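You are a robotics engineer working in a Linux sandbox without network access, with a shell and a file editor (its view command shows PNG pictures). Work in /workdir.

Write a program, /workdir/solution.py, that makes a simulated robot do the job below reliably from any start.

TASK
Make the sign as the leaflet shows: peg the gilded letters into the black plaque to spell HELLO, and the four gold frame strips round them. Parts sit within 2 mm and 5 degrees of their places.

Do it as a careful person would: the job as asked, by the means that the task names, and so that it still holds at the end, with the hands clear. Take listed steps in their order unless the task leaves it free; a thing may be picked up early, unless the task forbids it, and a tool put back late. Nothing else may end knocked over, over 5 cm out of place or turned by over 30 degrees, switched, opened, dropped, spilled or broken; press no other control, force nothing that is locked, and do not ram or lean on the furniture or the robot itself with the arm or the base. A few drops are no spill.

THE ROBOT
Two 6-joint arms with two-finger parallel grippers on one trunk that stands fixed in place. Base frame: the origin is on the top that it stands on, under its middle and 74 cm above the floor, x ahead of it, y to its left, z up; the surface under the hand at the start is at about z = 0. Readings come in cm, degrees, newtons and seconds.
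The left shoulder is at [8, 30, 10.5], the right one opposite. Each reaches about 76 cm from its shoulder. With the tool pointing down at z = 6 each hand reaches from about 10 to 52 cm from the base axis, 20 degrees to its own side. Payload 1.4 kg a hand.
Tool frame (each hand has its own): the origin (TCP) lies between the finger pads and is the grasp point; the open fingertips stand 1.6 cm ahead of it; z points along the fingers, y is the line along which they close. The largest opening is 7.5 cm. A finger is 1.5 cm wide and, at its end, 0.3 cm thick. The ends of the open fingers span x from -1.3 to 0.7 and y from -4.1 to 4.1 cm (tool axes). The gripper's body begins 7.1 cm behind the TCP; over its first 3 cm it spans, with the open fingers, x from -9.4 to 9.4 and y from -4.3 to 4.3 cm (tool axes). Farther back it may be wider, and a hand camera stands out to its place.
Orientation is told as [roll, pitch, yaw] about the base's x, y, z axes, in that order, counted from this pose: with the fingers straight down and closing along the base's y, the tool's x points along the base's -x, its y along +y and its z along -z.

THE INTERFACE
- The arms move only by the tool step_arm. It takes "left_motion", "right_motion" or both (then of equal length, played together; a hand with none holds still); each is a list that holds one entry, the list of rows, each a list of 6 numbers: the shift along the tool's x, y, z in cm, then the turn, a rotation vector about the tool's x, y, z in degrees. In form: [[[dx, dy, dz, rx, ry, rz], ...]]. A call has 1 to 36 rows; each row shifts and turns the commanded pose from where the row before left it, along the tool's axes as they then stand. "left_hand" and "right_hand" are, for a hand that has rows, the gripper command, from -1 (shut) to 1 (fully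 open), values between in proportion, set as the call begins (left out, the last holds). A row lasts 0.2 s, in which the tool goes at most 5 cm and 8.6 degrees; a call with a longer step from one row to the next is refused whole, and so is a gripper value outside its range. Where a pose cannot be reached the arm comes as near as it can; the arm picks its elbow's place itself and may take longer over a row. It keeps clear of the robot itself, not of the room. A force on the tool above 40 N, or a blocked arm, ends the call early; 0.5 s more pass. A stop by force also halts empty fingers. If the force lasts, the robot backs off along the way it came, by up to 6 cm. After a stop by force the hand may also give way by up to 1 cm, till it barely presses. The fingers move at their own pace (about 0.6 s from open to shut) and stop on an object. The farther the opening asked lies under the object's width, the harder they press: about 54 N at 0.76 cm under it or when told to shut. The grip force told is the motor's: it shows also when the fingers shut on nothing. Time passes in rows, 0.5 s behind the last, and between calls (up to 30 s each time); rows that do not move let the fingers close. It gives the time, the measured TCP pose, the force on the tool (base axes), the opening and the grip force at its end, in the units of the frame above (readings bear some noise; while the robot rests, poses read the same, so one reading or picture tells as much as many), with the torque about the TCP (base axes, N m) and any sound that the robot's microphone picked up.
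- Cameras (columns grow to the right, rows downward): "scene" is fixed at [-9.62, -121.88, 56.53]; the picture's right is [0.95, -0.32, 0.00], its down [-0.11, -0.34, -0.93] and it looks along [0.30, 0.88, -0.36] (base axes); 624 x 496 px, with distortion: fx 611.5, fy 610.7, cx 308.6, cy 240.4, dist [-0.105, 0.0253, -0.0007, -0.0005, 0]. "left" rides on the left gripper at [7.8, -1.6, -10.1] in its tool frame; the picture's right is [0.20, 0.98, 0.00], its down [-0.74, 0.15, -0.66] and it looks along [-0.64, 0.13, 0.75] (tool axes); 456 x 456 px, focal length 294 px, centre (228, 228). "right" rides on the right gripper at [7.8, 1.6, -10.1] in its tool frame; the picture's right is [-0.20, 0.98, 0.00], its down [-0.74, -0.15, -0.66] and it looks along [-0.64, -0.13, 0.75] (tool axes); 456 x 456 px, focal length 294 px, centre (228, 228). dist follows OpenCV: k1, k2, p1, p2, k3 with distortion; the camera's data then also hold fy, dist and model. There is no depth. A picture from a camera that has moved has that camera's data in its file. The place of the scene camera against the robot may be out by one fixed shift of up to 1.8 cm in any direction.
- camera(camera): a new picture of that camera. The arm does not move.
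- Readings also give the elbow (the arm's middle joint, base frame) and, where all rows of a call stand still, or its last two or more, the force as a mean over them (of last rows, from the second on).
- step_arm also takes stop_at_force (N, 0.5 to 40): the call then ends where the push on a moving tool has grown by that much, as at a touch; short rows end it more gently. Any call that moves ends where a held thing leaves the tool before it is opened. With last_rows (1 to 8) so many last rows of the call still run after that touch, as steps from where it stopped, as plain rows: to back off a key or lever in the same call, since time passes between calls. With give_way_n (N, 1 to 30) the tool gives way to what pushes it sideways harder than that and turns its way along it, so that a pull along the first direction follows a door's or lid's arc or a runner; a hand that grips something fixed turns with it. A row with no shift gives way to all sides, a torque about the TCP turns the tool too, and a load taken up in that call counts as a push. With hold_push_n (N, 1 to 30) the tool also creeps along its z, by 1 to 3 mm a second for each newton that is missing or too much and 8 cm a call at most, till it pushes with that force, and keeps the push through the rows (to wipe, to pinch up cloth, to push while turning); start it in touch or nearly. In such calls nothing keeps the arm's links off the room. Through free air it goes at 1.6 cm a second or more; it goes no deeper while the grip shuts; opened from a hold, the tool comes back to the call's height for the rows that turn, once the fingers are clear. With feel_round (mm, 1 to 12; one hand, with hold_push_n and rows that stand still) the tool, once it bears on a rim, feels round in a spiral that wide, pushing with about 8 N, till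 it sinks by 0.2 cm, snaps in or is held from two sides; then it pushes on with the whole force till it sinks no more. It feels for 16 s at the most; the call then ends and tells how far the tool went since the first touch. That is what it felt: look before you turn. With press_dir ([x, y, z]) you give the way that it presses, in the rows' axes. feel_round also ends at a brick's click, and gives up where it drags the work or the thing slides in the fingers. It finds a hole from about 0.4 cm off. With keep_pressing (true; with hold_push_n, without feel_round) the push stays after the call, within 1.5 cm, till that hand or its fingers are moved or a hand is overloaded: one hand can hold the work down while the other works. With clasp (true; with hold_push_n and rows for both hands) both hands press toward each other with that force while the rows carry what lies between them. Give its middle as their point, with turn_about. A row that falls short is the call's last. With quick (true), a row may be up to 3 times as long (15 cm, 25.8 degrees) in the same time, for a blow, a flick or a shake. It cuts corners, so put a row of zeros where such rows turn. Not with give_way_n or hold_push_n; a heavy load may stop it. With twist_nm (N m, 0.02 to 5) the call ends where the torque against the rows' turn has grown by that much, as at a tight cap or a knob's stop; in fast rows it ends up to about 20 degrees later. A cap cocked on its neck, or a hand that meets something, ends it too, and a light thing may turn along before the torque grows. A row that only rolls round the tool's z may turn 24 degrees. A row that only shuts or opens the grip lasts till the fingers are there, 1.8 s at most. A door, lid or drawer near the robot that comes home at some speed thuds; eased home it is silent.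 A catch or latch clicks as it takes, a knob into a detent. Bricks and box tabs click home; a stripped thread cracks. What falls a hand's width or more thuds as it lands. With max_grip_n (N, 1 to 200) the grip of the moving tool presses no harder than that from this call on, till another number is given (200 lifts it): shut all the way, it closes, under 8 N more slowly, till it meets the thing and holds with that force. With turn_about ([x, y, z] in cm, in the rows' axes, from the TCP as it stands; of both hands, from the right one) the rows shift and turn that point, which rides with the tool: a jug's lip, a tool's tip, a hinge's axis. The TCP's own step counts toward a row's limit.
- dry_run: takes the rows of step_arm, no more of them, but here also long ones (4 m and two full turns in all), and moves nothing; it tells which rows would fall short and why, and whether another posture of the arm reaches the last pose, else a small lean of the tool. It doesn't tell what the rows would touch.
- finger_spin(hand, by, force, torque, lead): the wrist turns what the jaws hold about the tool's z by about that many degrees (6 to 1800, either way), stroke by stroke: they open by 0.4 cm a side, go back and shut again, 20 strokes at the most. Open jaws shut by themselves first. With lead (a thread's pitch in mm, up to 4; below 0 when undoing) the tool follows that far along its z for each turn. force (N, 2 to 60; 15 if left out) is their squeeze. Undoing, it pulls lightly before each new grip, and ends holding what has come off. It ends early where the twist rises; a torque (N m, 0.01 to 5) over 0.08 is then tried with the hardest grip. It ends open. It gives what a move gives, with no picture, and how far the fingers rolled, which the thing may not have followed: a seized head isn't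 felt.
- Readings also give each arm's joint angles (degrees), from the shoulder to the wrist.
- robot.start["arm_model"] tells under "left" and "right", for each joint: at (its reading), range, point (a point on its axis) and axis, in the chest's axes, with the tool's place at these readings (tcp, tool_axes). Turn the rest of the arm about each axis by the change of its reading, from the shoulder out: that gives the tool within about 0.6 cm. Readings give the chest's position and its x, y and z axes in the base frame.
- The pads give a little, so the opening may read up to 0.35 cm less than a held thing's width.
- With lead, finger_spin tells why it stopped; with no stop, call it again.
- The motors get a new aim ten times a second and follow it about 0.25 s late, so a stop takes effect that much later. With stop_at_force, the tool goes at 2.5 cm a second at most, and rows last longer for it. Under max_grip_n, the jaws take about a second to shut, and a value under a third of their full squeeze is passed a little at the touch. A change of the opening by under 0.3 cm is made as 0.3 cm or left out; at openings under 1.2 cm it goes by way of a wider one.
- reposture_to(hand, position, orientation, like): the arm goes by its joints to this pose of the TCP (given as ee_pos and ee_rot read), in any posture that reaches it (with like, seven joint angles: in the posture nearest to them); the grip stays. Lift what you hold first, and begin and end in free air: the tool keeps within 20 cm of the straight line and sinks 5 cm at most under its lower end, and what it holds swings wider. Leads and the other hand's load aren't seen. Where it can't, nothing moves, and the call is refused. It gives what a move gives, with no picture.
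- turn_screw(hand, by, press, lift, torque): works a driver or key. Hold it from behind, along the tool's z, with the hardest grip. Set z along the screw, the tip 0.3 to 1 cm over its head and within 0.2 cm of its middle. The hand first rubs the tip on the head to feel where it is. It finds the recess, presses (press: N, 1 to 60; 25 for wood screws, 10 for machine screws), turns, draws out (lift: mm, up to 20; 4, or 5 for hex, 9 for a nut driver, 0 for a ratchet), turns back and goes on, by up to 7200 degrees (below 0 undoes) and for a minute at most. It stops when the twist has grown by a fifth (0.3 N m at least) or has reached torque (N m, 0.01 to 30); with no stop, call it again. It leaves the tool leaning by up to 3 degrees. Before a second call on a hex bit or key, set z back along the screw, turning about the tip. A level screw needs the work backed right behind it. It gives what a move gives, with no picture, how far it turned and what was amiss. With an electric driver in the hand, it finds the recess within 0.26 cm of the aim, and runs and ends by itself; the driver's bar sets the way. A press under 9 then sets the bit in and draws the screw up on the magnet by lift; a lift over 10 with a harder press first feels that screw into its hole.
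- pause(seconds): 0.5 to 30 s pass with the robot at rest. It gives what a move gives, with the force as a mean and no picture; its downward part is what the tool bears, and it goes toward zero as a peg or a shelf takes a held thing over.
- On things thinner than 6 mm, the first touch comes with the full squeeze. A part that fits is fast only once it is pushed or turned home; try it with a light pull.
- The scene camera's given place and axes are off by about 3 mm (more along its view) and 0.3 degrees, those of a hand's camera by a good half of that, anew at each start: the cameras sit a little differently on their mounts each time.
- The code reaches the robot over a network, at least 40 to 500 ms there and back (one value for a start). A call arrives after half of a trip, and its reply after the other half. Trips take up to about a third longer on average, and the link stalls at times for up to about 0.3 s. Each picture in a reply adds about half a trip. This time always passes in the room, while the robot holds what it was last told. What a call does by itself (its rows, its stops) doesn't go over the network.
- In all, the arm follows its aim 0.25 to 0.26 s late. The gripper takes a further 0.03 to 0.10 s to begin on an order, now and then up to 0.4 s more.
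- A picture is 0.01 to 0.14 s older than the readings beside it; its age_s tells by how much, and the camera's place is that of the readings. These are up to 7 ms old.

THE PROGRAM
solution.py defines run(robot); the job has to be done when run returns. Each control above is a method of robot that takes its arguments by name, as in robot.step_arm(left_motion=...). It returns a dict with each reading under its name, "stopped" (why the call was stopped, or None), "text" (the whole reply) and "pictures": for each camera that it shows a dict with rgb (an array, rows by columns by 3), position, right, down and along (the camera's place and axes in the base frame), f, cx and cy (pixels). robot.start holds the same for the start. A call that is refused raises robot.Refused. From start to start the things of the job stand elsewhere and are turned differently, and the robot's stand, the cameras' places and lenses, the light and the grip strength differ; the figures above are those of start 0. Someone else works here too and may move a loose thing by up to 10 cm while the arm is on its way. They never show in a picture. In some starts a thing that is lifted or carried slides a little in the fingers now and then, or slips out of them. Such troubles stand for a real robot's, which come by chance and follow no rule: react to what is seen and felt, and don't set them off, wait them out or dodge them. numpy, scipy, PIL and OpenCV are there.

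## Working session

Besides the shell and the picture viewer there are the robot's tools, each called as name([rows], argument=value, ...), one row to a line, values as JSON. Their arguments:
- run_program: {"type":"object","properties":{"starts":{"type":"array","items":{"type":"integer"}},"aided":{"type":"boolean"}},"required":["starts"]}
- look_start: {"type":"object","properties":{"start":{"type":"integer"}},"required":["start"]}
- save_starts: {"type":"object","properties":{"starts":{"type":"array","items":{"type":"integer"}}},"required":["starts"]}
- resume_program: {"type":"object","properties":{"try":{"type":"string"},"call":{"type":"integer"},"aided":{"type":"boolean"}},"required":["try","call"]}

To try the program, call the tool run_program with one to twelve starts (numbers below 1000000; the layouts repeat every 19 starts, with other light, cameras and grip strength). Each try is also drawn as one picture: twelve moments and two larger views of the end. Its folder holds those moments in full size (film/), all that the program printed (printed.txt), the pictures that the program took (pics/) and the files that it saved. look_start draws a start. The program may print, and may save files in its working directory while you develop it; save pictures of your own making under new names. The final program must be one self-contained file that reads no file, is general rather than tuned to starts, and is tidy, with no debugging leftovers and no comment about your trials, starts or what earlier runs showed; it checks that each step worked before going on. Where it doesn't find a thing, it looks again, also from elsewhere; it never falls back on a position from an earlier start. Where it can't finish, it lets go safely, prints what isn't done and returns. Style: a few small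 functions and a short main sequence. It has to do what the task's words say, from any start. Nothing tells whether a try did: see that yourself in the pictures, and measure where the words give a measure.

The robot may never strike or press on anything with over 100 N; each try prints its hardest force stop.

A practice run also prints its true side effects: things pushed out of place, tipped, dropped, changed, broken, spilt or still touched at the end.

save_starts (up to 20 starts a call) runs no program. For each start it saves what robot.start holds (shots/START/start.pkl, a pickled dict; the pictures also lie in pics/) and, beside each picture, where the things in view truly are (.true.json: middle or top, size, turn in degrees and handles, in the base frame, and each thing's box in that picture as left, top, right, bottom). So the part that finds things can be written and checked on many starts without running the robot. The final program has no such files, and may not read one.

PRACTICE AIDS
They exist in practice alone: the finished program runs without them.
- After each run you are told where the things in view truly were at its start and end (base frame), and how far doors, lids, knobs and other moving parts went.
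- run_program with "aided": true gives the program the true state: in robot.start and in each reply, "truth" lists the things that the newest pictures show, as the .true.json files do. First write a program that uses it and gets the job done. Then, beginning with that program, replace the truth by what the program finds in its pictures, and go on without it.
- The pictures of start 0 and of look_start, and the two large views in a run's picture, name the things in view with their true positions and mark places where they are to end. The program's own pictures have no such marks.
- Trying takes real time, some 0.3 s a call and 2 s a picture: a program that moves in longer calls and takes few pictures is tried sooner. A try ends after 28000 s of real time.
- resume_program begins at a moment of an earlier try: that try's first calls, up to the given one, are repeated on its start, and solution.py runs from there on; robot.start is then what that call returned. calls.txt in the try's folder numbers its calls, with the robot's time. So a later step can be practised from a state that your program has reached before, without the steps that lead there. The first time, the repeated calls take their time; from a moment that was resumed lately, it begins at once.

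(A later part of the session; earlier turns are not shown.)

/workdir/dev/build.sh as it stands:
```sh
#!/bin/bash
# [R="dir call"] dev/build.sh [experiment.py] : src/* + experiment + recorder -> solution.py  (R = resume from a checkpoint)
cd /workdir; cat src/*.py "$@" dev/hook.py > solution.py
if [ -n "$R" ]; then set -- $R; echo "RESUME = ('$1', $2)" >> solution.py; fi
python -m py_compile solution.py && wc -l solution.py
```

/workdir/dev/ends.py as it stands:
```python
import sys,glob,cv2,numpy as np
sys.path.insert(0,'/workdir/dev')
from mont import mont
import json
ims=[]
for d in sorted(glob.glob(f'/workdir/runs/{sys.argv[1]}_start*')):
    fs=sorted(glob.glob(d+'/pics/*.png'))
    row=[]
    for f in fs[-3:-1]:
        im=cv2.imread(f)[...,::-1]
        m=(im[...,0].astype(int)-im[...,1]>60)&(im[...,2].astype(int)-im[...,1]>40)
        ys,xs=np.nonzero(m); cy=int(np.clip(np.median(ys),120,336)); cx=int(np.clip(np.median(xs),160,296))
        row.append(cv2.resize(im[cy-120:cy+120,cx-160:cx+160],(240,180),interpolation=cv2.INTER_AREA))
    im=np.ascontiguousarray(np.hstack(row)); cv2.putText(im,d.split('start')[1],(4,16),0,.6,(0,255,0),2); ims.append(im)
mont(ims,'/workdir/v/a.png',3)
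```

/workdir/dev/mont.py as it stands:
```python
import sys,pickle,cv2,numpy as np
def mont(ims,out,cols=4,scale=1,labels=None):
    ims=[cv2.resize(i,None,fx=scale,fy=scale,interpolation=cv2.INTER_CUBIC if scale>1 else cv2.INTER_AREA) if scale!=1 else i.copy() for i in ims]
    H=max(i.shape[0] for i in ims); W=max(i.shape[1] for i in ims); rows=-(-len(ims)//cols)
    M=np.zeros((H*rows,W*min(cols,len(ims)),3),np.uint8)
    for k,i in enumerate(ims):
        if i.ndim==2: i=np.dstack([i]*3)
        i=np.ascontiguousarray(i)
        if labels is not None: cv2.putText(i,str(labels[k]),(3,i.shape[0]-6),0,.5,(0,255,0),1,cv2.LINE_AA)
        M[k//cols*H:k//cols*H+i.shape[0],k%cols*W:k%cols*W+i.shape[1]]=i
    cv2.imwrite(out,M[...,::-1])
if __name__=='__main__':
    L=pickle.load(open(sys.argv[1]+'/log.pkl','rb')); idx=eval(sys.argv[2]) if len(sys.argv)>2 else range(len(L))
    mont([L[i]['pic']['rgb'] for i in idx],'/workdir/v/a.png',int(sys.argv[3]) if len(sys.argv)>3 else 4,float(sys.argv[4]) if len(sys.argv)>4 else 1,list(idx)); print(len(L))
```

View /workdir/v/a.png

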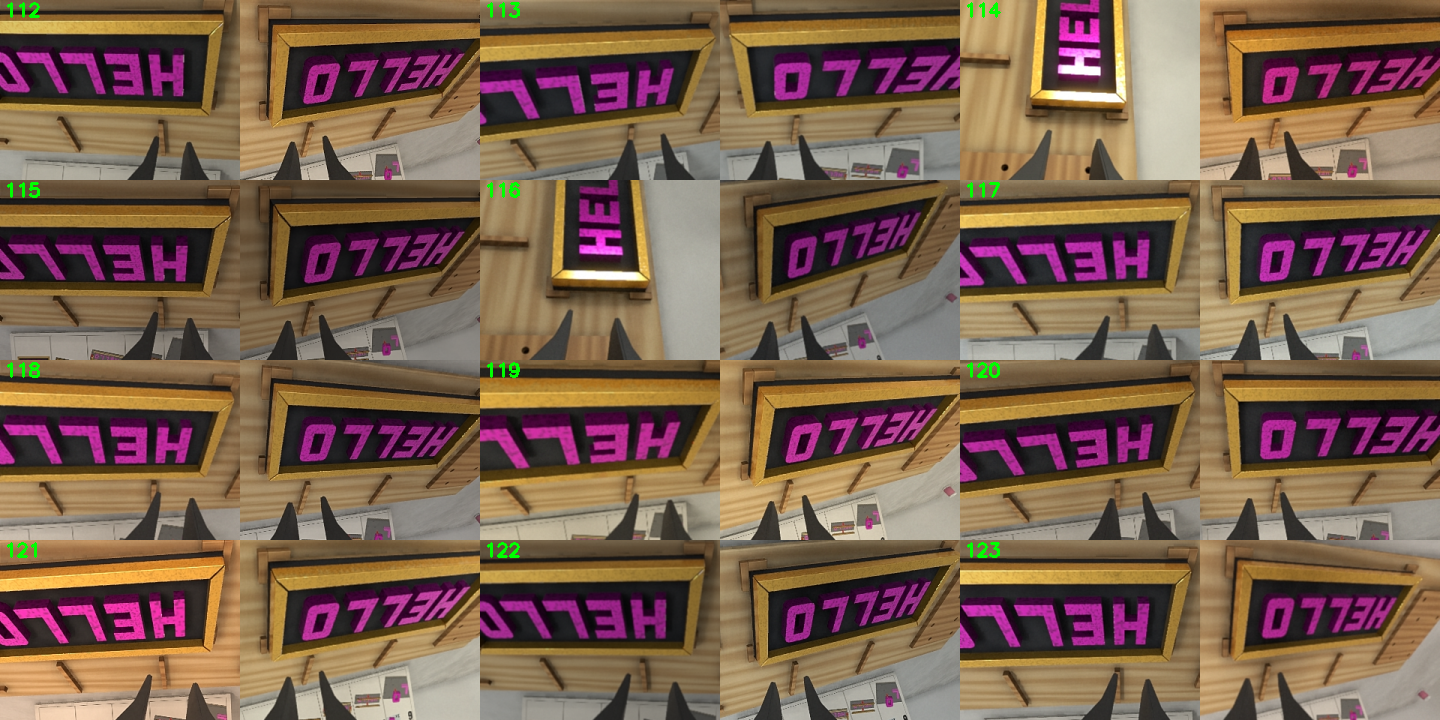

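run_program(starts=[124,125,126,127,128,129,130])

```text
start 124: the program ran to its end; ended at 928 s after 492 calls; force stops 0; side effects: none; picture: runs/041_start124/film.png
truly, at the start (base frame, cm): gilded letter middle [21.9, -15.9, 1.7], turned -132.0 degrees; gilded letter middle [34.0, 44.2, 1.1], turned 34.0 degrees; gilded letter middle [52.2, 35.1, 1.1], turned 13.0 degrees; gilded letter middle [37.1, 24.9, 2.2], turned 45.0 degrees; gilded letter middle [21.8, 28.4, 1.6], turned -76.0 degrees; long frame strip middle [40.7, 5.0, 2.4], turned -90.0 degrees; long frame strip middle [45.5, 5.0, 2.4], turned 90.0 degrees; short frame strip middle [32.3, -26.4, 1.7], turned -160.0 degrees; short frame strip middle [45.5, -30.5, 1.7], turned -91.0 degrees; sign project board middle [35.7, 5.0, 1.1], turned -90.0 degrees; black sign plaque middle [30.1, 5.0, 1.8], turned -90.0 degrees; sign leaflet middle [62.7, 4.3, 13.3], turned -89.0 degrees; masking tape middle [64.7, -62.0, 1.3], turned 110.0 degrees
truly, at the end (base frame, cm): gilded letter middle [30.1, 14.6, 2.7], turned -90.0 degrees; gilded letter middle [30.1, 9.8, 2.7], turned -90.0 degrees; gilded letter middle [30.1, 0.2, 2.7], turned -90.0 degrees; gilded letter middle [30.1, 5.0, 2.7], turned -90.0 degrees; gilded letter middle [30.1, -4.6, 2.7], turned 90.0 degrees; long frame strip middle [25.1, 5.0, 2.7], turned -90.0 degrees; long frame strip middle [35.2, 5.0, 2.7], turned 90.0 degrees; short frame strip middle [30.1, 19.4, 2.7], turned -180.0 degrees; short frame strip middle [30.2, -9.4, 2.7], turned 0.0 degrees
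The sign is made.

start 125: the program ran to its end; ended at 1145 s after 609 calls; force stops 0; side effects: none; picture: runs/041_start125/film.png
truly, at the start (base frame, cm): gilded letter middle [40.6, -33.8, 2.2], turned 164.0 degrees; gilded letter middle [44.2, 25.8, 1.7], turned -88.0 degrees; gilded letter middle [44.8, 34.7, 1.8], turned -175.0 degrees; gilded letter middle [32.2, 38.5, 1.6], turned -11.0 degrees; long frame strip middle [35.7, 0.0, 2.4], turned -90.0 degrees; long frame strip middle [44.1, -4.2, 1.7], turned 87.0 degrees; short frame strip middle [18.9, -23.1, 1.7], turned 120.0 degrees; short frame strip middle [28.8, -32.0, 1.7], turned 3.0 degrees; sign project board middle [30.7, 0.0, 1.1], turned -90.0 degrees; sign leaflet middle [56.7, -2.5, 13.3], turned -90.0 degrees; black sign plaque middle [25.1, 0.0, 1.8], turned -90.0 degrees; masking tape middle [59.7, -67.0, 1.3], turned 110.0 degrees; thread spool middle [60.7, 67.0, 2.2], turned 90.0 degrees
truly, at the end (base frame, cm): gilded letter middle [25.1, 9.5, 2.7], turned 90.0 degrees; gilded letter middle [25.2, 4.8, 2.7], turned -90.0 degrees; gilded letter middle [25.2, -4.9, 2.7], turned -90.0 degrees; gilded letter middle [25.2, -0.1, 2.7], turned -90.0 degrees; gilded letter middle [25.2, -9.7, 2.7], turned -90.0 degrees; long frame strip middle [20.1, -0.1, 2.7], turned -90.0 degrees; long frame strip middle [30.2, 0.0, 2.7], turned 90.0 degrees; short frame strip middle [25.1, -14.5, 2.7], turned -1.0 degrees; short frame strip middle [25.2, 14.3, 2.7], turned 180.0 degrees
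Setback: the L is not where it was
The sign is made.

start 126: the program ran to its end; ended at 1271 s after 625 calls; force stops 0; side effects: none; picture: runs/041_start126/film.png
truly, at the start (base frame, cm): gilded letter middle [32.0, -31.5, 2.2], turned -158.0 degrees; gilded letter middle [22.7, 25.2, 1.7], turned -120.0 degrees; gilded letter middle [25.8, 42.8, 1.8], turned -51.0 degrees; gilded letter middle [30.7, 24.0, 2.4], turned -90.0 degrees; long frame strip middle [40.7, 0.0, 2.4], turned -90.0 degrees; long frame strip middle [45.5, 0.0, 2.4], turned 90.0 degrees; short frame strip middle [47.9, -35.6, 1.7], turned -109.0 degrees; short frame strip middle [40.5, -30.4, 1.7], turned 101.0 degrees; sign project board middle [35.7, 0.0, 1.1], turned -90.0 degrees; black sign plaque middle [30.1, 0.0, 1.8], turned -90.0 degrees; sign leaflet middle [62.7, -4.3, 13.3], turned -92.0 degrees
truly, at the end (base frame, cm): gilded letter middle [30.1, 9.6, 2.7], turned -90.0 degrees; gilded letter middle [30.2, 4.8, 2.7], turned -90.0 degrees; gilded letter middle [30.1, -4.8, 2.7], turned -90.0 degrees; gilded letter middle [30.1, 0.0, 2.7], turned -90.0 degrees; gilded letter middle [30.1, -9.6, 2.7], turned -90.0 degrees; long frame strip middle [25.1, 0.1, 2.7], turned -90.0 degrees; long frame strip middle [35.1, 0.1, 2.7], turned 90.0 degrees; short frame strip middle [30.1, -14.3, 2.7], turned 0.0 degrees; short frame strip middle [30.1, 14.4, 2.7], turned -180.0 degrees
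Setback: the L is not where it was
The sign is made.

start 127: the program ran to its end; ended at 1095 s after 589 calls; force stops 0; side effects: none; picture: runs/041_start127/film.png
truly, at the start (base frame, cm): gilded letter middle [38.4, -23.8, 2.2], turned -170.0 degrees; gilded letter middle [27.7, 48.1, 1.5], turned -44.0 degrees; gilded letter middle [51.8, 40.3, 1.1], turned 9.0 degrees; gilded letter middle [40.1, 52.5, 1.8], turned -58.0 degrees; gilded letter middle [20.3, 42.1, 1.1], turned -164.0 degrees; long frame strip middle [40.7, 10.0, 2.4], turned -90.0 degrees; long frame strip middle [51.0, 9.1, 1.1], turned 87.0 degrees; short frame strip middle [45.3, -17.4, 2.4], turned 119.0 degrees; short frame strip middle [28.4, -23.3, 2.2], turned -51.0 degrees; sign project board middle [35.7, 10.0, 1.1], turned -90.0 degrees; black sign plaque middle [30.1, 10.0, 1.8], turned -90.0 degrees; sign leaflet middle [62.6, 8.8, 13.3], turned -88.0 degrees
truly, at the end (base frame, cm): gilded letter middle [30.1, 19.6, 2.7], turned -90.0 degrees; gilded letter middle [30.1, 14.8, 2.7], turned -90.0 degrees; gilded letter middle [30.1, 10.0, 2.7], turned -90.0 degrees; gilded letter middle [30.1, 5.2, 2.7], turned -90.0 degrees; gilded letter middle [30.1, 0.5, 2.7], turned 89.0 degrees; long frame strip middle [25.1, 10.0, 2.7], turned -90.0 degrees; long frame strip middle [35.1, 10.0, 2.7], turned 90.0 degrees; short frame strip middle [30.0, -4.4, 2.7], turned 0.0 degrees; short frame strip middle [30.1, 24.4, 2.7], turned 180.0 degrees
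The sign is made.

start 128: the program ran to its end; ended at 1403 s after 587 calls; force stops 0; side effects: none; picture: runs/041_start128/film.png
truly, at the start (base frame, cm): gilded letter middle [20.5, -17.6, 1.1], turned 3.0 degrees; gilded letter middle [27.3, 42.8, 1.6], turned 162.0 degrees; gilded letter middle [40.2, 45.2, 1.1], turned 98.0 degrees; gilded letter middle [45.9, 28.3, 2.3], turned -81.0 degrees; gilded letter middle [20.3, 2.2, 1.1], turned 165.0 degrees; long frame strip middle [40.7, 5.0, 2.4], turned -90.0 degrees; long frame strip middle [46.9, 2.0, 2.1], turned 79.0 degrees; short frame strip middle [48.4, -25.1, 1.6], turned -56.0 degrees; short frame strip middle [36.7, -26.0, 2.2], turned -95.0 degrees; sign project board middle [35.7, 5.0, 1.1], turned -90.0 degrees; black sign plaque middle [30.1, 5.0, 1.8], turned -90.0 degrees; sign leaflet middle [62.6, 6.9, 13.3], turned -89.0 degrees; masking tape middle [64.7, -62.0, 1.3], turned 110.0 degrees
truly, at the end (base frame, cm): gilded letter middle [30.1, 14.6, 2.7], turned 90.0 degrees; gilded letter middle [30.1, 9.8, 2.7], turned -90.0 degrees; gilded letter middle [30.1, 5.1, 2.7], turned -90.0 degrees; gilded letter middle [30.1, 0.2, 2.7], turned -90.0 degrees; gilded letter middle [30.1, -4.6, 2.7], turned 90.0 degrees; long frame strip middle [25.1, 5.0, 2.7], turned -90.0 degrees; long frame strip middle [35.1, 5.0, 2.7], turned 90.0 degrees; short frame strip middle [30.2, 19.4, 2.7], turned -180.0 degrees; short frame strip middle [30.0, -9.4, 2.7], turned 0.0 degrees
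Setback: the short strip is not where it was
The sign is made.

start 129: the program ran to its end; ended at 1225 s after 677 calls; force stops 0; side effects: none; picture: runs/041_start129/film.png
truly, at the start (base frame, cm): gilded letter middle [22.0, -17.1, 1.6], turned 85.0 degrees; gilded letter middle [22.3, 34.4, 1.5], turned 175.0 degrees; gilded letter middle [36.9, 44.0, 1.7], turned 9.0 degrees; gilded letter middle [30.6, 43.8, 1.8], turned 90.0 degrees; gilded letter middle [20.3, 12.0, 1.1], turned -10.0 degrees; long frame strip middle [40.7, 5.0, 2.4], turned -90.0 degrees; long frame strip middle [45.5, 5.0, 2.4], turned 90.0 degrees; short frame strip middle [29.3, -26.0, 2.2], turned -21.0 degrees; short frame strip middle [48.9, -25.8, 1.7], turned -152.0 degrees; sign project board middle [35.7, 5.0, 1.1], turned -90.0 degrees; black sign plaque middle [30.1, 5.0, 1.8], turned -90.0 degrees; sign leaflet middle [60.8, 9.4, 13.3], turned -89.0 degrees; masking tape middle [64.7, -62.0, 1.3], turned 110.0 degrees
truly, at the end (base frame, cm): gilded letter middle [30.2, 14.7, 2.7], turned 90.0 degrees; gilded letter middle [30.2, 9.9, 2.7], turned -90.0 degrees; gilded letter middle [30.1, 5.0, 2.7], turned -90.0 degrees; gilded letter middle [30.2, 0.2, 2.7], turned -90.0 degrees; gilded letter middle [30.2, -4.6, 2.7], turned -90.0 degrees; long frame strip middle [25.1, 5.0, 2.7], turned -90.0 degrees; long frame strip middle [35.2, 5.0, 2.7], turned 90.0 degrees; short frame strip middle [30.1, -9.4, 2.7], turned 0.0 degrees; short frame strip middle [30.2, 19.4, 2.7], turned -180.0 degrees
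Setback: the long strip slipped out of the fingers
Setback: it is not clear how the short strip sits in the fingers
The sign is made.

start 130: the program ran to its end; ended at 1262 s after 615 calls; force stops 0; side effects: none; picture: runs/041_start130/film.png
truly, at the start (base frame, cm): gilded letter middle [45.3, -27.3, 1.5], turned -173.0 degrees; gilded letter middle [39.4, 32.9, 2.3], turned -171.0 degrees; gilded letter middle [26.3, 39.9, 1.1], turned 14.0 degrees; gilded letter middle [14.6, 17.7, 1.1], turned 68.0 degrees; gilded letter middle [14.6, 2.0, 1.1], turned 40.0 degrees; long frame strip middle [37.3, -2.7, 2.4], turned 92.0 degrees; long frame strip middle [40.5, 0.0, 2.4], turned 90.0 degrees; short frame strip middle [29.3, -18.2, 2.2], turned 0.0 degrees; short frame strip middle [25.6, -32.6, 2.2], turned 13.0 degrees; sign project board middle [30.7, 0.0, 1.1], turned -90.0 degrees; sign leaflet middle [55.5, 2.1, 13.3], turned -91.0 degrees; black sign plaque middle [25.1, 0.0, 1.8], turned -90.0 degrees; masking tape middle [59.7, -67.0, 1.3], turned 110.0 degrees; thread spool middle [60.7, 67.0, 2.2], turned 90.0 degrees
truly, at the end (base frame, cm): gilded letter middle [25.1, 9.6, 2.7], turned -90.0 degrees; gilded letter middle [25.1, 4.8, 2.7], turned -90.0 degrees; gilded letter middle [25.1, 0.0, 2.7], turned -90.0 degrees; gilded letter middle [25.1, -4.8, 2.7], turned -90.0 degrees; gilded letter middle [25.2, -9.6, 2.7], turned 90.0 degrees; long frame strip middle [30.1, 0.0, 2.7], turned 90.0 degrees; long frame strip middle [20.1, 0.0, 2.7], turned -90.0 degrees; short frame strip middle [25.1, 14.4, 2.7], turned -180.0 degrees; short frame strip middle [25.2, -14.4, 2.7], turned 0.0 degrees
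Setback: the pegs of the long strip do not find their holes
Setback: there is no free spot on the table
The sign is made.
```

```bash
cd /workdir && python dev/ends.py 041 && cmp solution.py dev/final_040.py && cat runs/041_start130/printed.txt && ls runs/041_start130/pics | wc -l && awk '{printf "%s:%s ", $1, substr($4,1,1)} END{print ""}' runs/041_start130/calls.txt | cut -c1-50; ls runs/041_start130/pics/*.png | sed 's/.*\///; s/.png//' | tr '\n' ' ' | cut -c700-2400
```

```text
Setback: the pegs of the long strip do not find their holes
Setback: there is no free spot on the table
The sign is made.
482
1:s 2:s 3:c 4:s 5:c 6:s 7:c 8:s 9:c 10:s 11:c 12:s
 191_left 194_right 197_right 199_right 201_right 203_right 205_right 211_right 213_right 220_right 224_right 226_right 228_right 237_right 239_right 246_left 248_left 253_left 256_left 258_left 260_left 269_left 271_left 276_left 278_left 284_left 287_left 289_left 296_left 298_left 305_right 307_right 312_right 315_right 318_right 320_right 322_right 330_right 332_right 337_right 340_right 345_right 348_right 350_right 357_right 359_right 365_right 367_right 372_right 376_left 377_right 378_left 380_right 381_left 383_right 384_left 386_right 387_left 395_right 397_right 399_right 404_right 406_right 411_right 416_left 417_right 418_left 420_right 421_left 423_right 424_left 426_right 427_left 433_right 434_left 435_right 437_right 438_right 439_left 441_right 442_left 444_right 445_left 447_right 448_left 451_right 452_left 458_right 459_left 465_right 466_left 467_right 469_right 470_right 471_left 473_right 474_left 476_right 477_left 479_right 480_left 483_right 484_left 486_right 487_left 493_right 494_left 495_right 497_right 516_right 518_right 520_right 522_right 524_right 526_right 528_right 530_right 532_right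 534_right 540_right 542_right 547_right 552_left 553_right 554_left 556_right 557_left 559_right 560_left 562_right 563_left 569_right 571_left 578_right 580_right 582_right 588_left 590_left 598_left 603_right 604_left 605_right 607_left 608_right 610_left 611_right 613_left 614_right 621_left 623_left 629_right 631_right 637_right 641_left 642_right 643_left 645_right 646_left 648_right 649_left 651_right 652_left 659_right 661_right 664_left 668_right 670_right 
```

View /workdir/v/a.png

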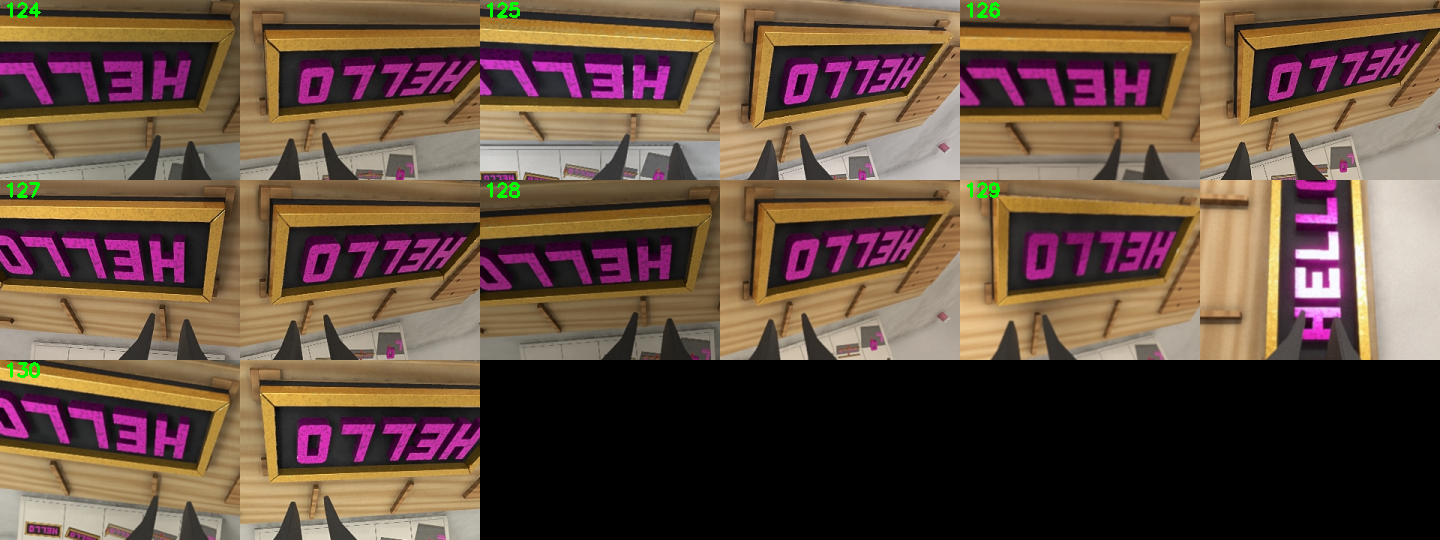

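```bash
cd /workdir && python - <<'E'
import sys,cv2,numpy as np
sys.path.insert(0,'/workdir/dev')
from mont import mont
ims=[]
for n in ('427_left','434_left','452_left','459_left','487_left','494_left'):
    im=np.ascontiguousarray(cv2.imread(f'runs/041_start130/pics/{n}.png')[0:260,:,::-1]); im=cv2.resize(im,None,fx=1.5,fy=1.5,interpolation=cv2.INTER_CUBIC)
    cv2.putText(im,n,(4,18),0,.6,(0,255,0),2); ims.append(im)
mont(ims,'v/a.png',2)
E
```

```text
(no output)
```

View /workdir/v/a.png

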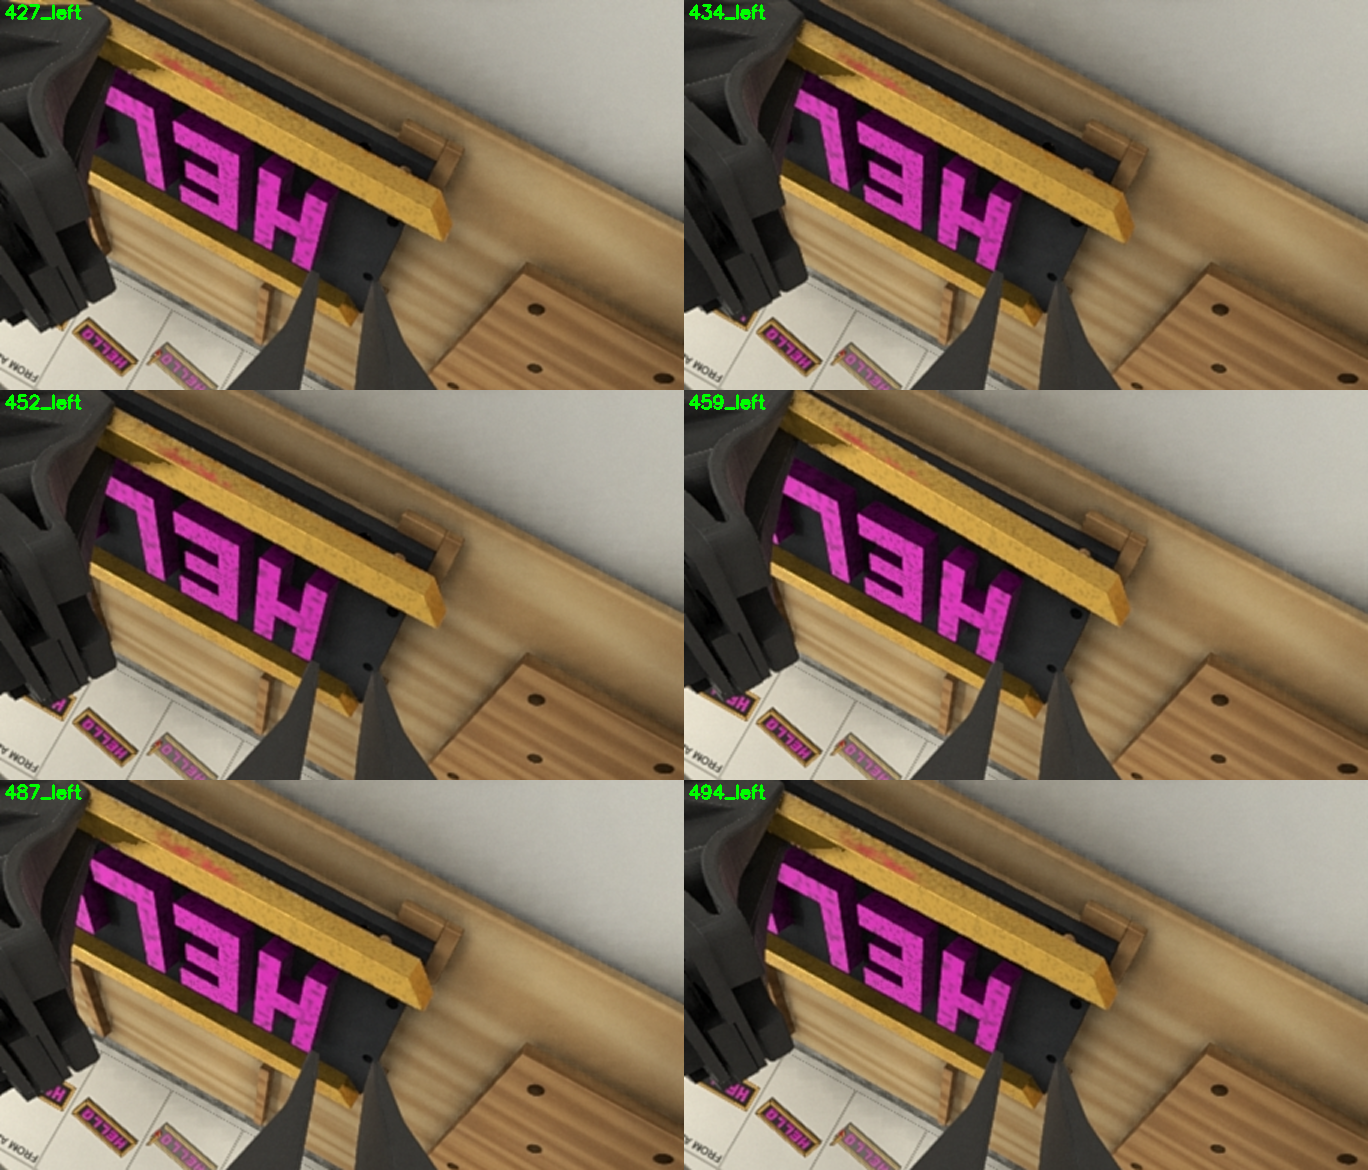

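```bash
cd /workdir && dev/build.sh
```

```text
2016 solution.py
```

run_program(starts=[130])

```text
start 130: the program ran to its end; ended at 1307 s after 631 calls; force stops 0; side effects: none; picture: runs/042_start130/film.png
truly, at the start (base frame, cm): gilded letter middle [45.3, -27.3, 1.5], turned -173.0 degrees; gilded letter middle [39.4, 32.9, 2.3], turned -171.0 degrees; gilded letter middle [26.3, 39.9, 1.1], turned 14.0 degrees; gilded letter middle [14.6, 17.7, 1.1], turned 68.0 degrees; gilded letter middle [14.6, 2.0, 1.1], turned 40.0 degrees; long frame strip middle [37.3, -2.7, 2.4], turned 92.0 degrees; long frame strip middle [40.5, 0.0, 2.4], turned 90.0 degrees; short frame strip middle [29.3, -18.2, 2.2], turned 0.0 degrees; short frame strip middle [25.6, -32.6, 2.2], turned 13.0 degrees; sign project board middle [30.7, 0.0, 1.1], turned -90.0 degrees; sign leaflet middle [55.5, 2.1, 13.3], turned -91.0 degrees; black sign plaque middle [25.1, 0.0, 1.8], turned -90.0 degrees; masking tape middle [59.7, -67.0, 1.3], turned 110.0 degrees; thread spool middle [60.7, 67.0, 2.2], turned 90.0 degrees
truly, at the end (base frame, cm): gilded letter middle [25.1, 9.6, 2.7], turned -91.0 degrees; gilded letter middle [25.1, 4.7, 2.7], turned -90.0 degrees; gilded letter middle [25.1, 0.0, 2.7], turned -90.0 degrees; gilded letter middle [25.1, -4.8, 2.7], turned -91.0 degrees; gilded letter middle [25.1, -9.6, 2.7], turned 90.0 degrees; long frame strip middle [30.1, -0.1, 2.7], turned 90.0 degrees; long frame strip middle [20.1, -0.1, 2.7], turned -90.0 degrees; short frame strip middle [25.0, -14.5, 2.7], turned 0.0 degrees; short frame strip middle [25.2, 14.4, 2.7], turned 180.0 degrees
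447 Setback: the long strip is not home
481 Setback: there is no free spot on the table
483 Setback: there is no free spot on the table
The sign is made.
```

```bash
cd /workdir && D=$(ls -d runs/*_start130 | tail -1); echo $D; grep "inspect long" $D/log.txt | cut -c1-160; awk '/checkpoint long strip/{f=1} f' $D/log.txt | grep -v "  sign\|stopped" | cut -c1-190 | head -75
```

```text
runs/042_start130
[135 339] inspect long strip [ 36.4   -3.03   2.03   0.7   -0.51 -88.73] 97 [('lo', 92)] 0.8 0.85
[145 367] inspect long strip [ 39.58  -0.43   2.08   0.44  -0.35 -90.35] 89 [('lo', 84)] 0.81 0.83
[387 824] inspect long strip [ 17.22 -43.38   0.8    0.8    0.06  19.87] 79 [('lo', 77)] 0.67 0.72
[391 834] inspect long strip [  16.88  -43.5     0.65   -0.23    1.66 -160.12] 105 [('lo', 103)] 0.67 0.67
[399 848] inspect long strip [ 18.21 -43.04   0.63   1.03   0.4   19.68] 155 [('lo', 150)] 0.63 0.63
[465 987] inspect long strip [ 19.12  -0.28   2.33   0.64  -0.82 -90.7 ] 111 [('lo', 105)] 0.72 0.86
[509 1078] inspect long strip [ 16.14 -43.75   0.76   0.36  -0.14  20.26] 96 [('lo', 90)] 0.71 0.76
[318 701] == checkpoint long strip
[318 701] chosen long strip right 28.8 [  0.     0.     2.05 180.    -0.     0.  ] 1.2 part [ 36.4   -3.03   2.03   0.7   -0.51 -88.73]
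[323 714] sight [-0.04  0.01  0.    0.02  0.09  0.03] 0.7 0.87
[325 716] sight [-0.11  0.09  0.01  0.09  0.1   0.23] 0.66 0.85
[330 723] gripped 1.2 1.1 55.8 [-0.18  0.   -0.06 -0.02 -0.32  0.03] [-1.6, -2.9, 0.3]
[333 726]   in hand [ 0.   -0.06  0.   -0.   -0.07  0.23] 0.57 0.88
[333 726] == checkpoint peg
[339 734]   in hand [ 0.19  0.01 -0.   -0.1   0.44 -0.12] 0.72 0.86
[342 738]   in hand [ 0.07 -0.01  0.09 -0.12  0.42  0.01] 0.77 0.87
[342 738] line up [-0.02 -0.01  0.02 -0.02  0.04  0.13] [0.2, 1.0, 1.3]
[345 742]   in hand [-0.03 -0.01 -0.05 -0.08 -0.1   0.1 ] 0.79 0.9
[345 742]   at [ 0.09  0.04 -0.12  0.08 -0.03  0.03] [-0.3, 0.5, 2.9]
[347 749]   pushed [ 0.1   0.07 -0.12  0.1  -0.01 -0.05] [-1.4, -3.0, 2.1]
[356 762] seated long strip [-0.01 -0.02] 0.72 0.91; [-0.   -0.01] 0.72 0.91; [ 1.02 -0.07] 0.35 0.81; flip 0.9
[356 762] == checkpoint long strip
[356 762] chosen long strip right 24.1 [  0.13   0.     1.18 178.46   0.   -23.49] 1.2 part [ 39.58  -0.43   2.08   0.44  -0.35 -90.35]
[361 771] sight [ 0.02  0.02  0.01  0.   -0.01 -0.16] 0.63 0.8
[363 773] sight [-0.15  0.01  0.01 -0.02  0.01  0.21] 0.62 0.8
[365 776] gripped 1.2 1.1 56.0 [-0.03  0.02  0.    0.29 -0.07  0.12] [3.9, 2.7, 7.1]
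[368 780]   in hand [ 0.01 -0.01  0.   -0.   -0.07 -0.05] 0.49 0.83
[368 780] == checkpoint relay
[371 790]   laid [  16.01  -43.92    0.74    0.21    0.38 -160.34] [-0.8, 0.5, 2.8]
[387 824] inspect long strip [ 17.22 -43.38   0.8    0.8    0.06  19.87] 79 [('lo', 77)] 0.67 0.72
[391 834] inspect long strip [  16.88  -43.5     0.65   -0.23    1.66 -160.12] 105 [('lo', 103)] 0.67 0.67
[399 848] inspect long strip [ 18.21 -43.04   0.63   1.03   0.4   19.68] 155 [('lo', 150)] 0.63 0.63
[399 848] chosen long strip right 4.0 [  0.     0.     2.05   0.   180.     0.  ] 1.2 part [ 18.21 -43.04   0.63   1.03   0.4   19.68]
[404 862] sight [-0.01  0.04 -0.   -0.13 -0.07 -0.17] 0.73 0.82
[406 864] sight [-0.01  0.03 -0.   -0.15 -0.09  0.24] 0.73 0.82
[408 867] gripped 1.2 1.1 56.2 [ 0.04 -0.02 -0.02  0.16  0.02  0.19] [1.5, -1.8, 4.0]
[411 870]   in hand [-0.   -0.03 -0.01 -0.    0.16 -0.12] 0.77 0.86
[411 870] == checkpoint peg
[417 881]   in hand [ 1.26 -0.01 -0.04  0.14 -0.36  0.07] 0.69 0.75
[420 886]   in hand [ 0.05 -0.    0.08  0.22 -0.61 -0.16] 0.71 0.81
[420 886] line up [-0.02 -0.32 -0.15 -0.02 -0.3   0.08] [1.0, 1.1, 1.0]
[423 890]   in hand [ 1.05  0.01 -0.03  0.25  0.41  0.23] 0.73 0.81
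[423 890] line up [-1.03  0.02  0.33 -1.03 -0.12  0.1 ] [-0.1, 1.0, 1.4]
[426 894]   in hand [ 0.    0.01 -0.04  0.23  0.02  0.  ] 0.71 0.82
[426 894] line up [-0.09 -0.15  0.05 -0.09 -0.05  0.1 ] [0.1, 0.0, 1.5]
[429 898]   in hand [1.05 0.   0.   0.2  0.01 0.01] 0.72 0.82
[429 898] line up [-1.02 -0.01 -0.04 -1.02 -0.05  0.03] [0.3, -0.2, 1.9]
[432 901]   in hand [ 0.    0.01 -0.03  0.21 -0.1  -0.04] 0.74 0.9
[432 901]   at [-1.16 -0.02 -0.02 -1.16 -0.04  0.02] [-0.9, -2.3, 3.5]
[434 908]   pushed [-1.12 -0.07 -0.14 -1.12 -0.13 -0.04] [-2.2, -3.3, 0.9]
[443 922] seated long strip [-0.03  0.01] 0.80 0.89; [-0.03  0.01] 0.80 0.89; [0.81 0.61] 0.30 0.78; flip -0.2
[447 934] seated long strip [-0.    0.01] 0.70 0.86; [0.   0.01] 0.70 0.86; [0.51 0.55] 0.21 0.75; flip -0.2
[447 934] SETBACK the long strip is not home 
[465 987] inspect long strip [ 19.12  -0.28   2.33   0.64  -0.82 -90.7 ] 111 [('lo', 105)] 0.72 0.86
[465 987] == checkpoint long strip
[465 987] chosen long strip right -173.1 [  0.     0.     2.05 180.    -0.     0.  ] 1.2 part [ 19.12  -0.28   2.33   0.64  -0.82 -90.7 ]
[471 1003] sight [-0.07  0.05 -0.    0.04 -0.16  0.32] 0.75 0.86
[473 1006] sight [ 0.04  0.01 -0.    0.   -0.18 -0.06] 0.72 0.84
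[475 1009] gripped 1.2 1.1 56.5 [-0.01  0.02  0.01  0.    0.22 -0.1 ] [-1.2, -3.7, 1.8]
[481 1016]   in hand [-0.   -0.02  0.    0.01 -0.1  -0.01] 0.78 0.87
[481 1016] == checkpoint relay
[481 1016] SETBACK there is no free spot on the table 
[483 1018] == checkpoint long strip
[483 1018] == checkpoint relay
[483 1018] SETBACK there is no free spot on the table 
[485 1021] == checkpoint long strip
[485 1021] == checkpoint relay
[489 1036]   laid [ 16.11 -43.82   0.71   0.36  -0.21  20.2 ] [1.0, -0.5, 2.8]
[509 1078] inspect long strip [ 16.14 -43.75   0.76   0.36  -0.14  20.26] 96 [('lo', 90)] 0.71 0.76
[509 1078] chosen long strip right 10.6 [ -0.28   0.     1.74   0.   165.     0.  ] 1.2 part [ 16.14 -43.75   0.76   0.36  -0.14  20.26]
[514 1092] sight [-0.01 -0.13 -0.   -0.09  0.03 -0.34] 0.69 0.8
[516 1094] sight [-0.02  0.04 -0.   -0.07  0.02  0.34] 0.69 0.8
[518 1098] gripped 1.2 1.1 55.9 [-0.06 -0.05  0.1  -0.1  -0.05  0.26] [-3.7, 1.9, 4.9]
[521 1101]   in hand [-0.05 -0.01 -0.01  0.    0.16 -0.01] 0.75 0.84
[521 1101] == checkpoint peg
[527 1112]   in hand [ 0.08 -0.03  0.04  0.22 -0.21 -0.02] 0.79 0.8
[530 1117]   in hand [ 0.03  0.01 -0.02  0.23 -0.02 -0.09] 0.78 0.82
[530 1117] line up [-0.09 -0.1   0.11 -0.09 -0.11  0.13] [0.8, -0.4, 1.3]
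[533 1121]   in hand [-0.01  0.    0.01  0.16 -0.03 -0.04] 0.77 0.82
[533 1121] line up [-0.08 -0.09  0.03 -0.08 -0.17  0.  ] [0.4, 0.4, 1.9]
[536 1125]   in hand [-0.   -0.01  0.03  0.11  0.11  0.02] 0.77 0.82
[536 1125] line up [-0.02  0.03  0.11 -0.02 -0.1   0.01] [-0.1, -1.0, 1.5]
```

```bash
cd /workdir && ls && wc -l src/*.py && cmp solution.py dev/final_040.py
```

```text
__pycache__
dev
pics
runs
shots
solution.py
src
src_ctx10
src_ctx2
src_ctx3
src_ctx4
src_ctx5
src_ctx7
src_ctx8
src_ctx9
start0
v
  112 src/a_geometry.py
  186 src/b_shapes.py
  114 src/c_arm.py
  233 src/d_vision.py
  158 src/e_robot.py
  182 src/f_room.py
  118 src/g_calibration.py
  210 src/h_survey.py
  176 src/i_plan.py
  326 src/j_handle.py
  136 src/k_main.py
 1951 total
solution.py dev/final_040.py differ: byte 32305, line 676
```

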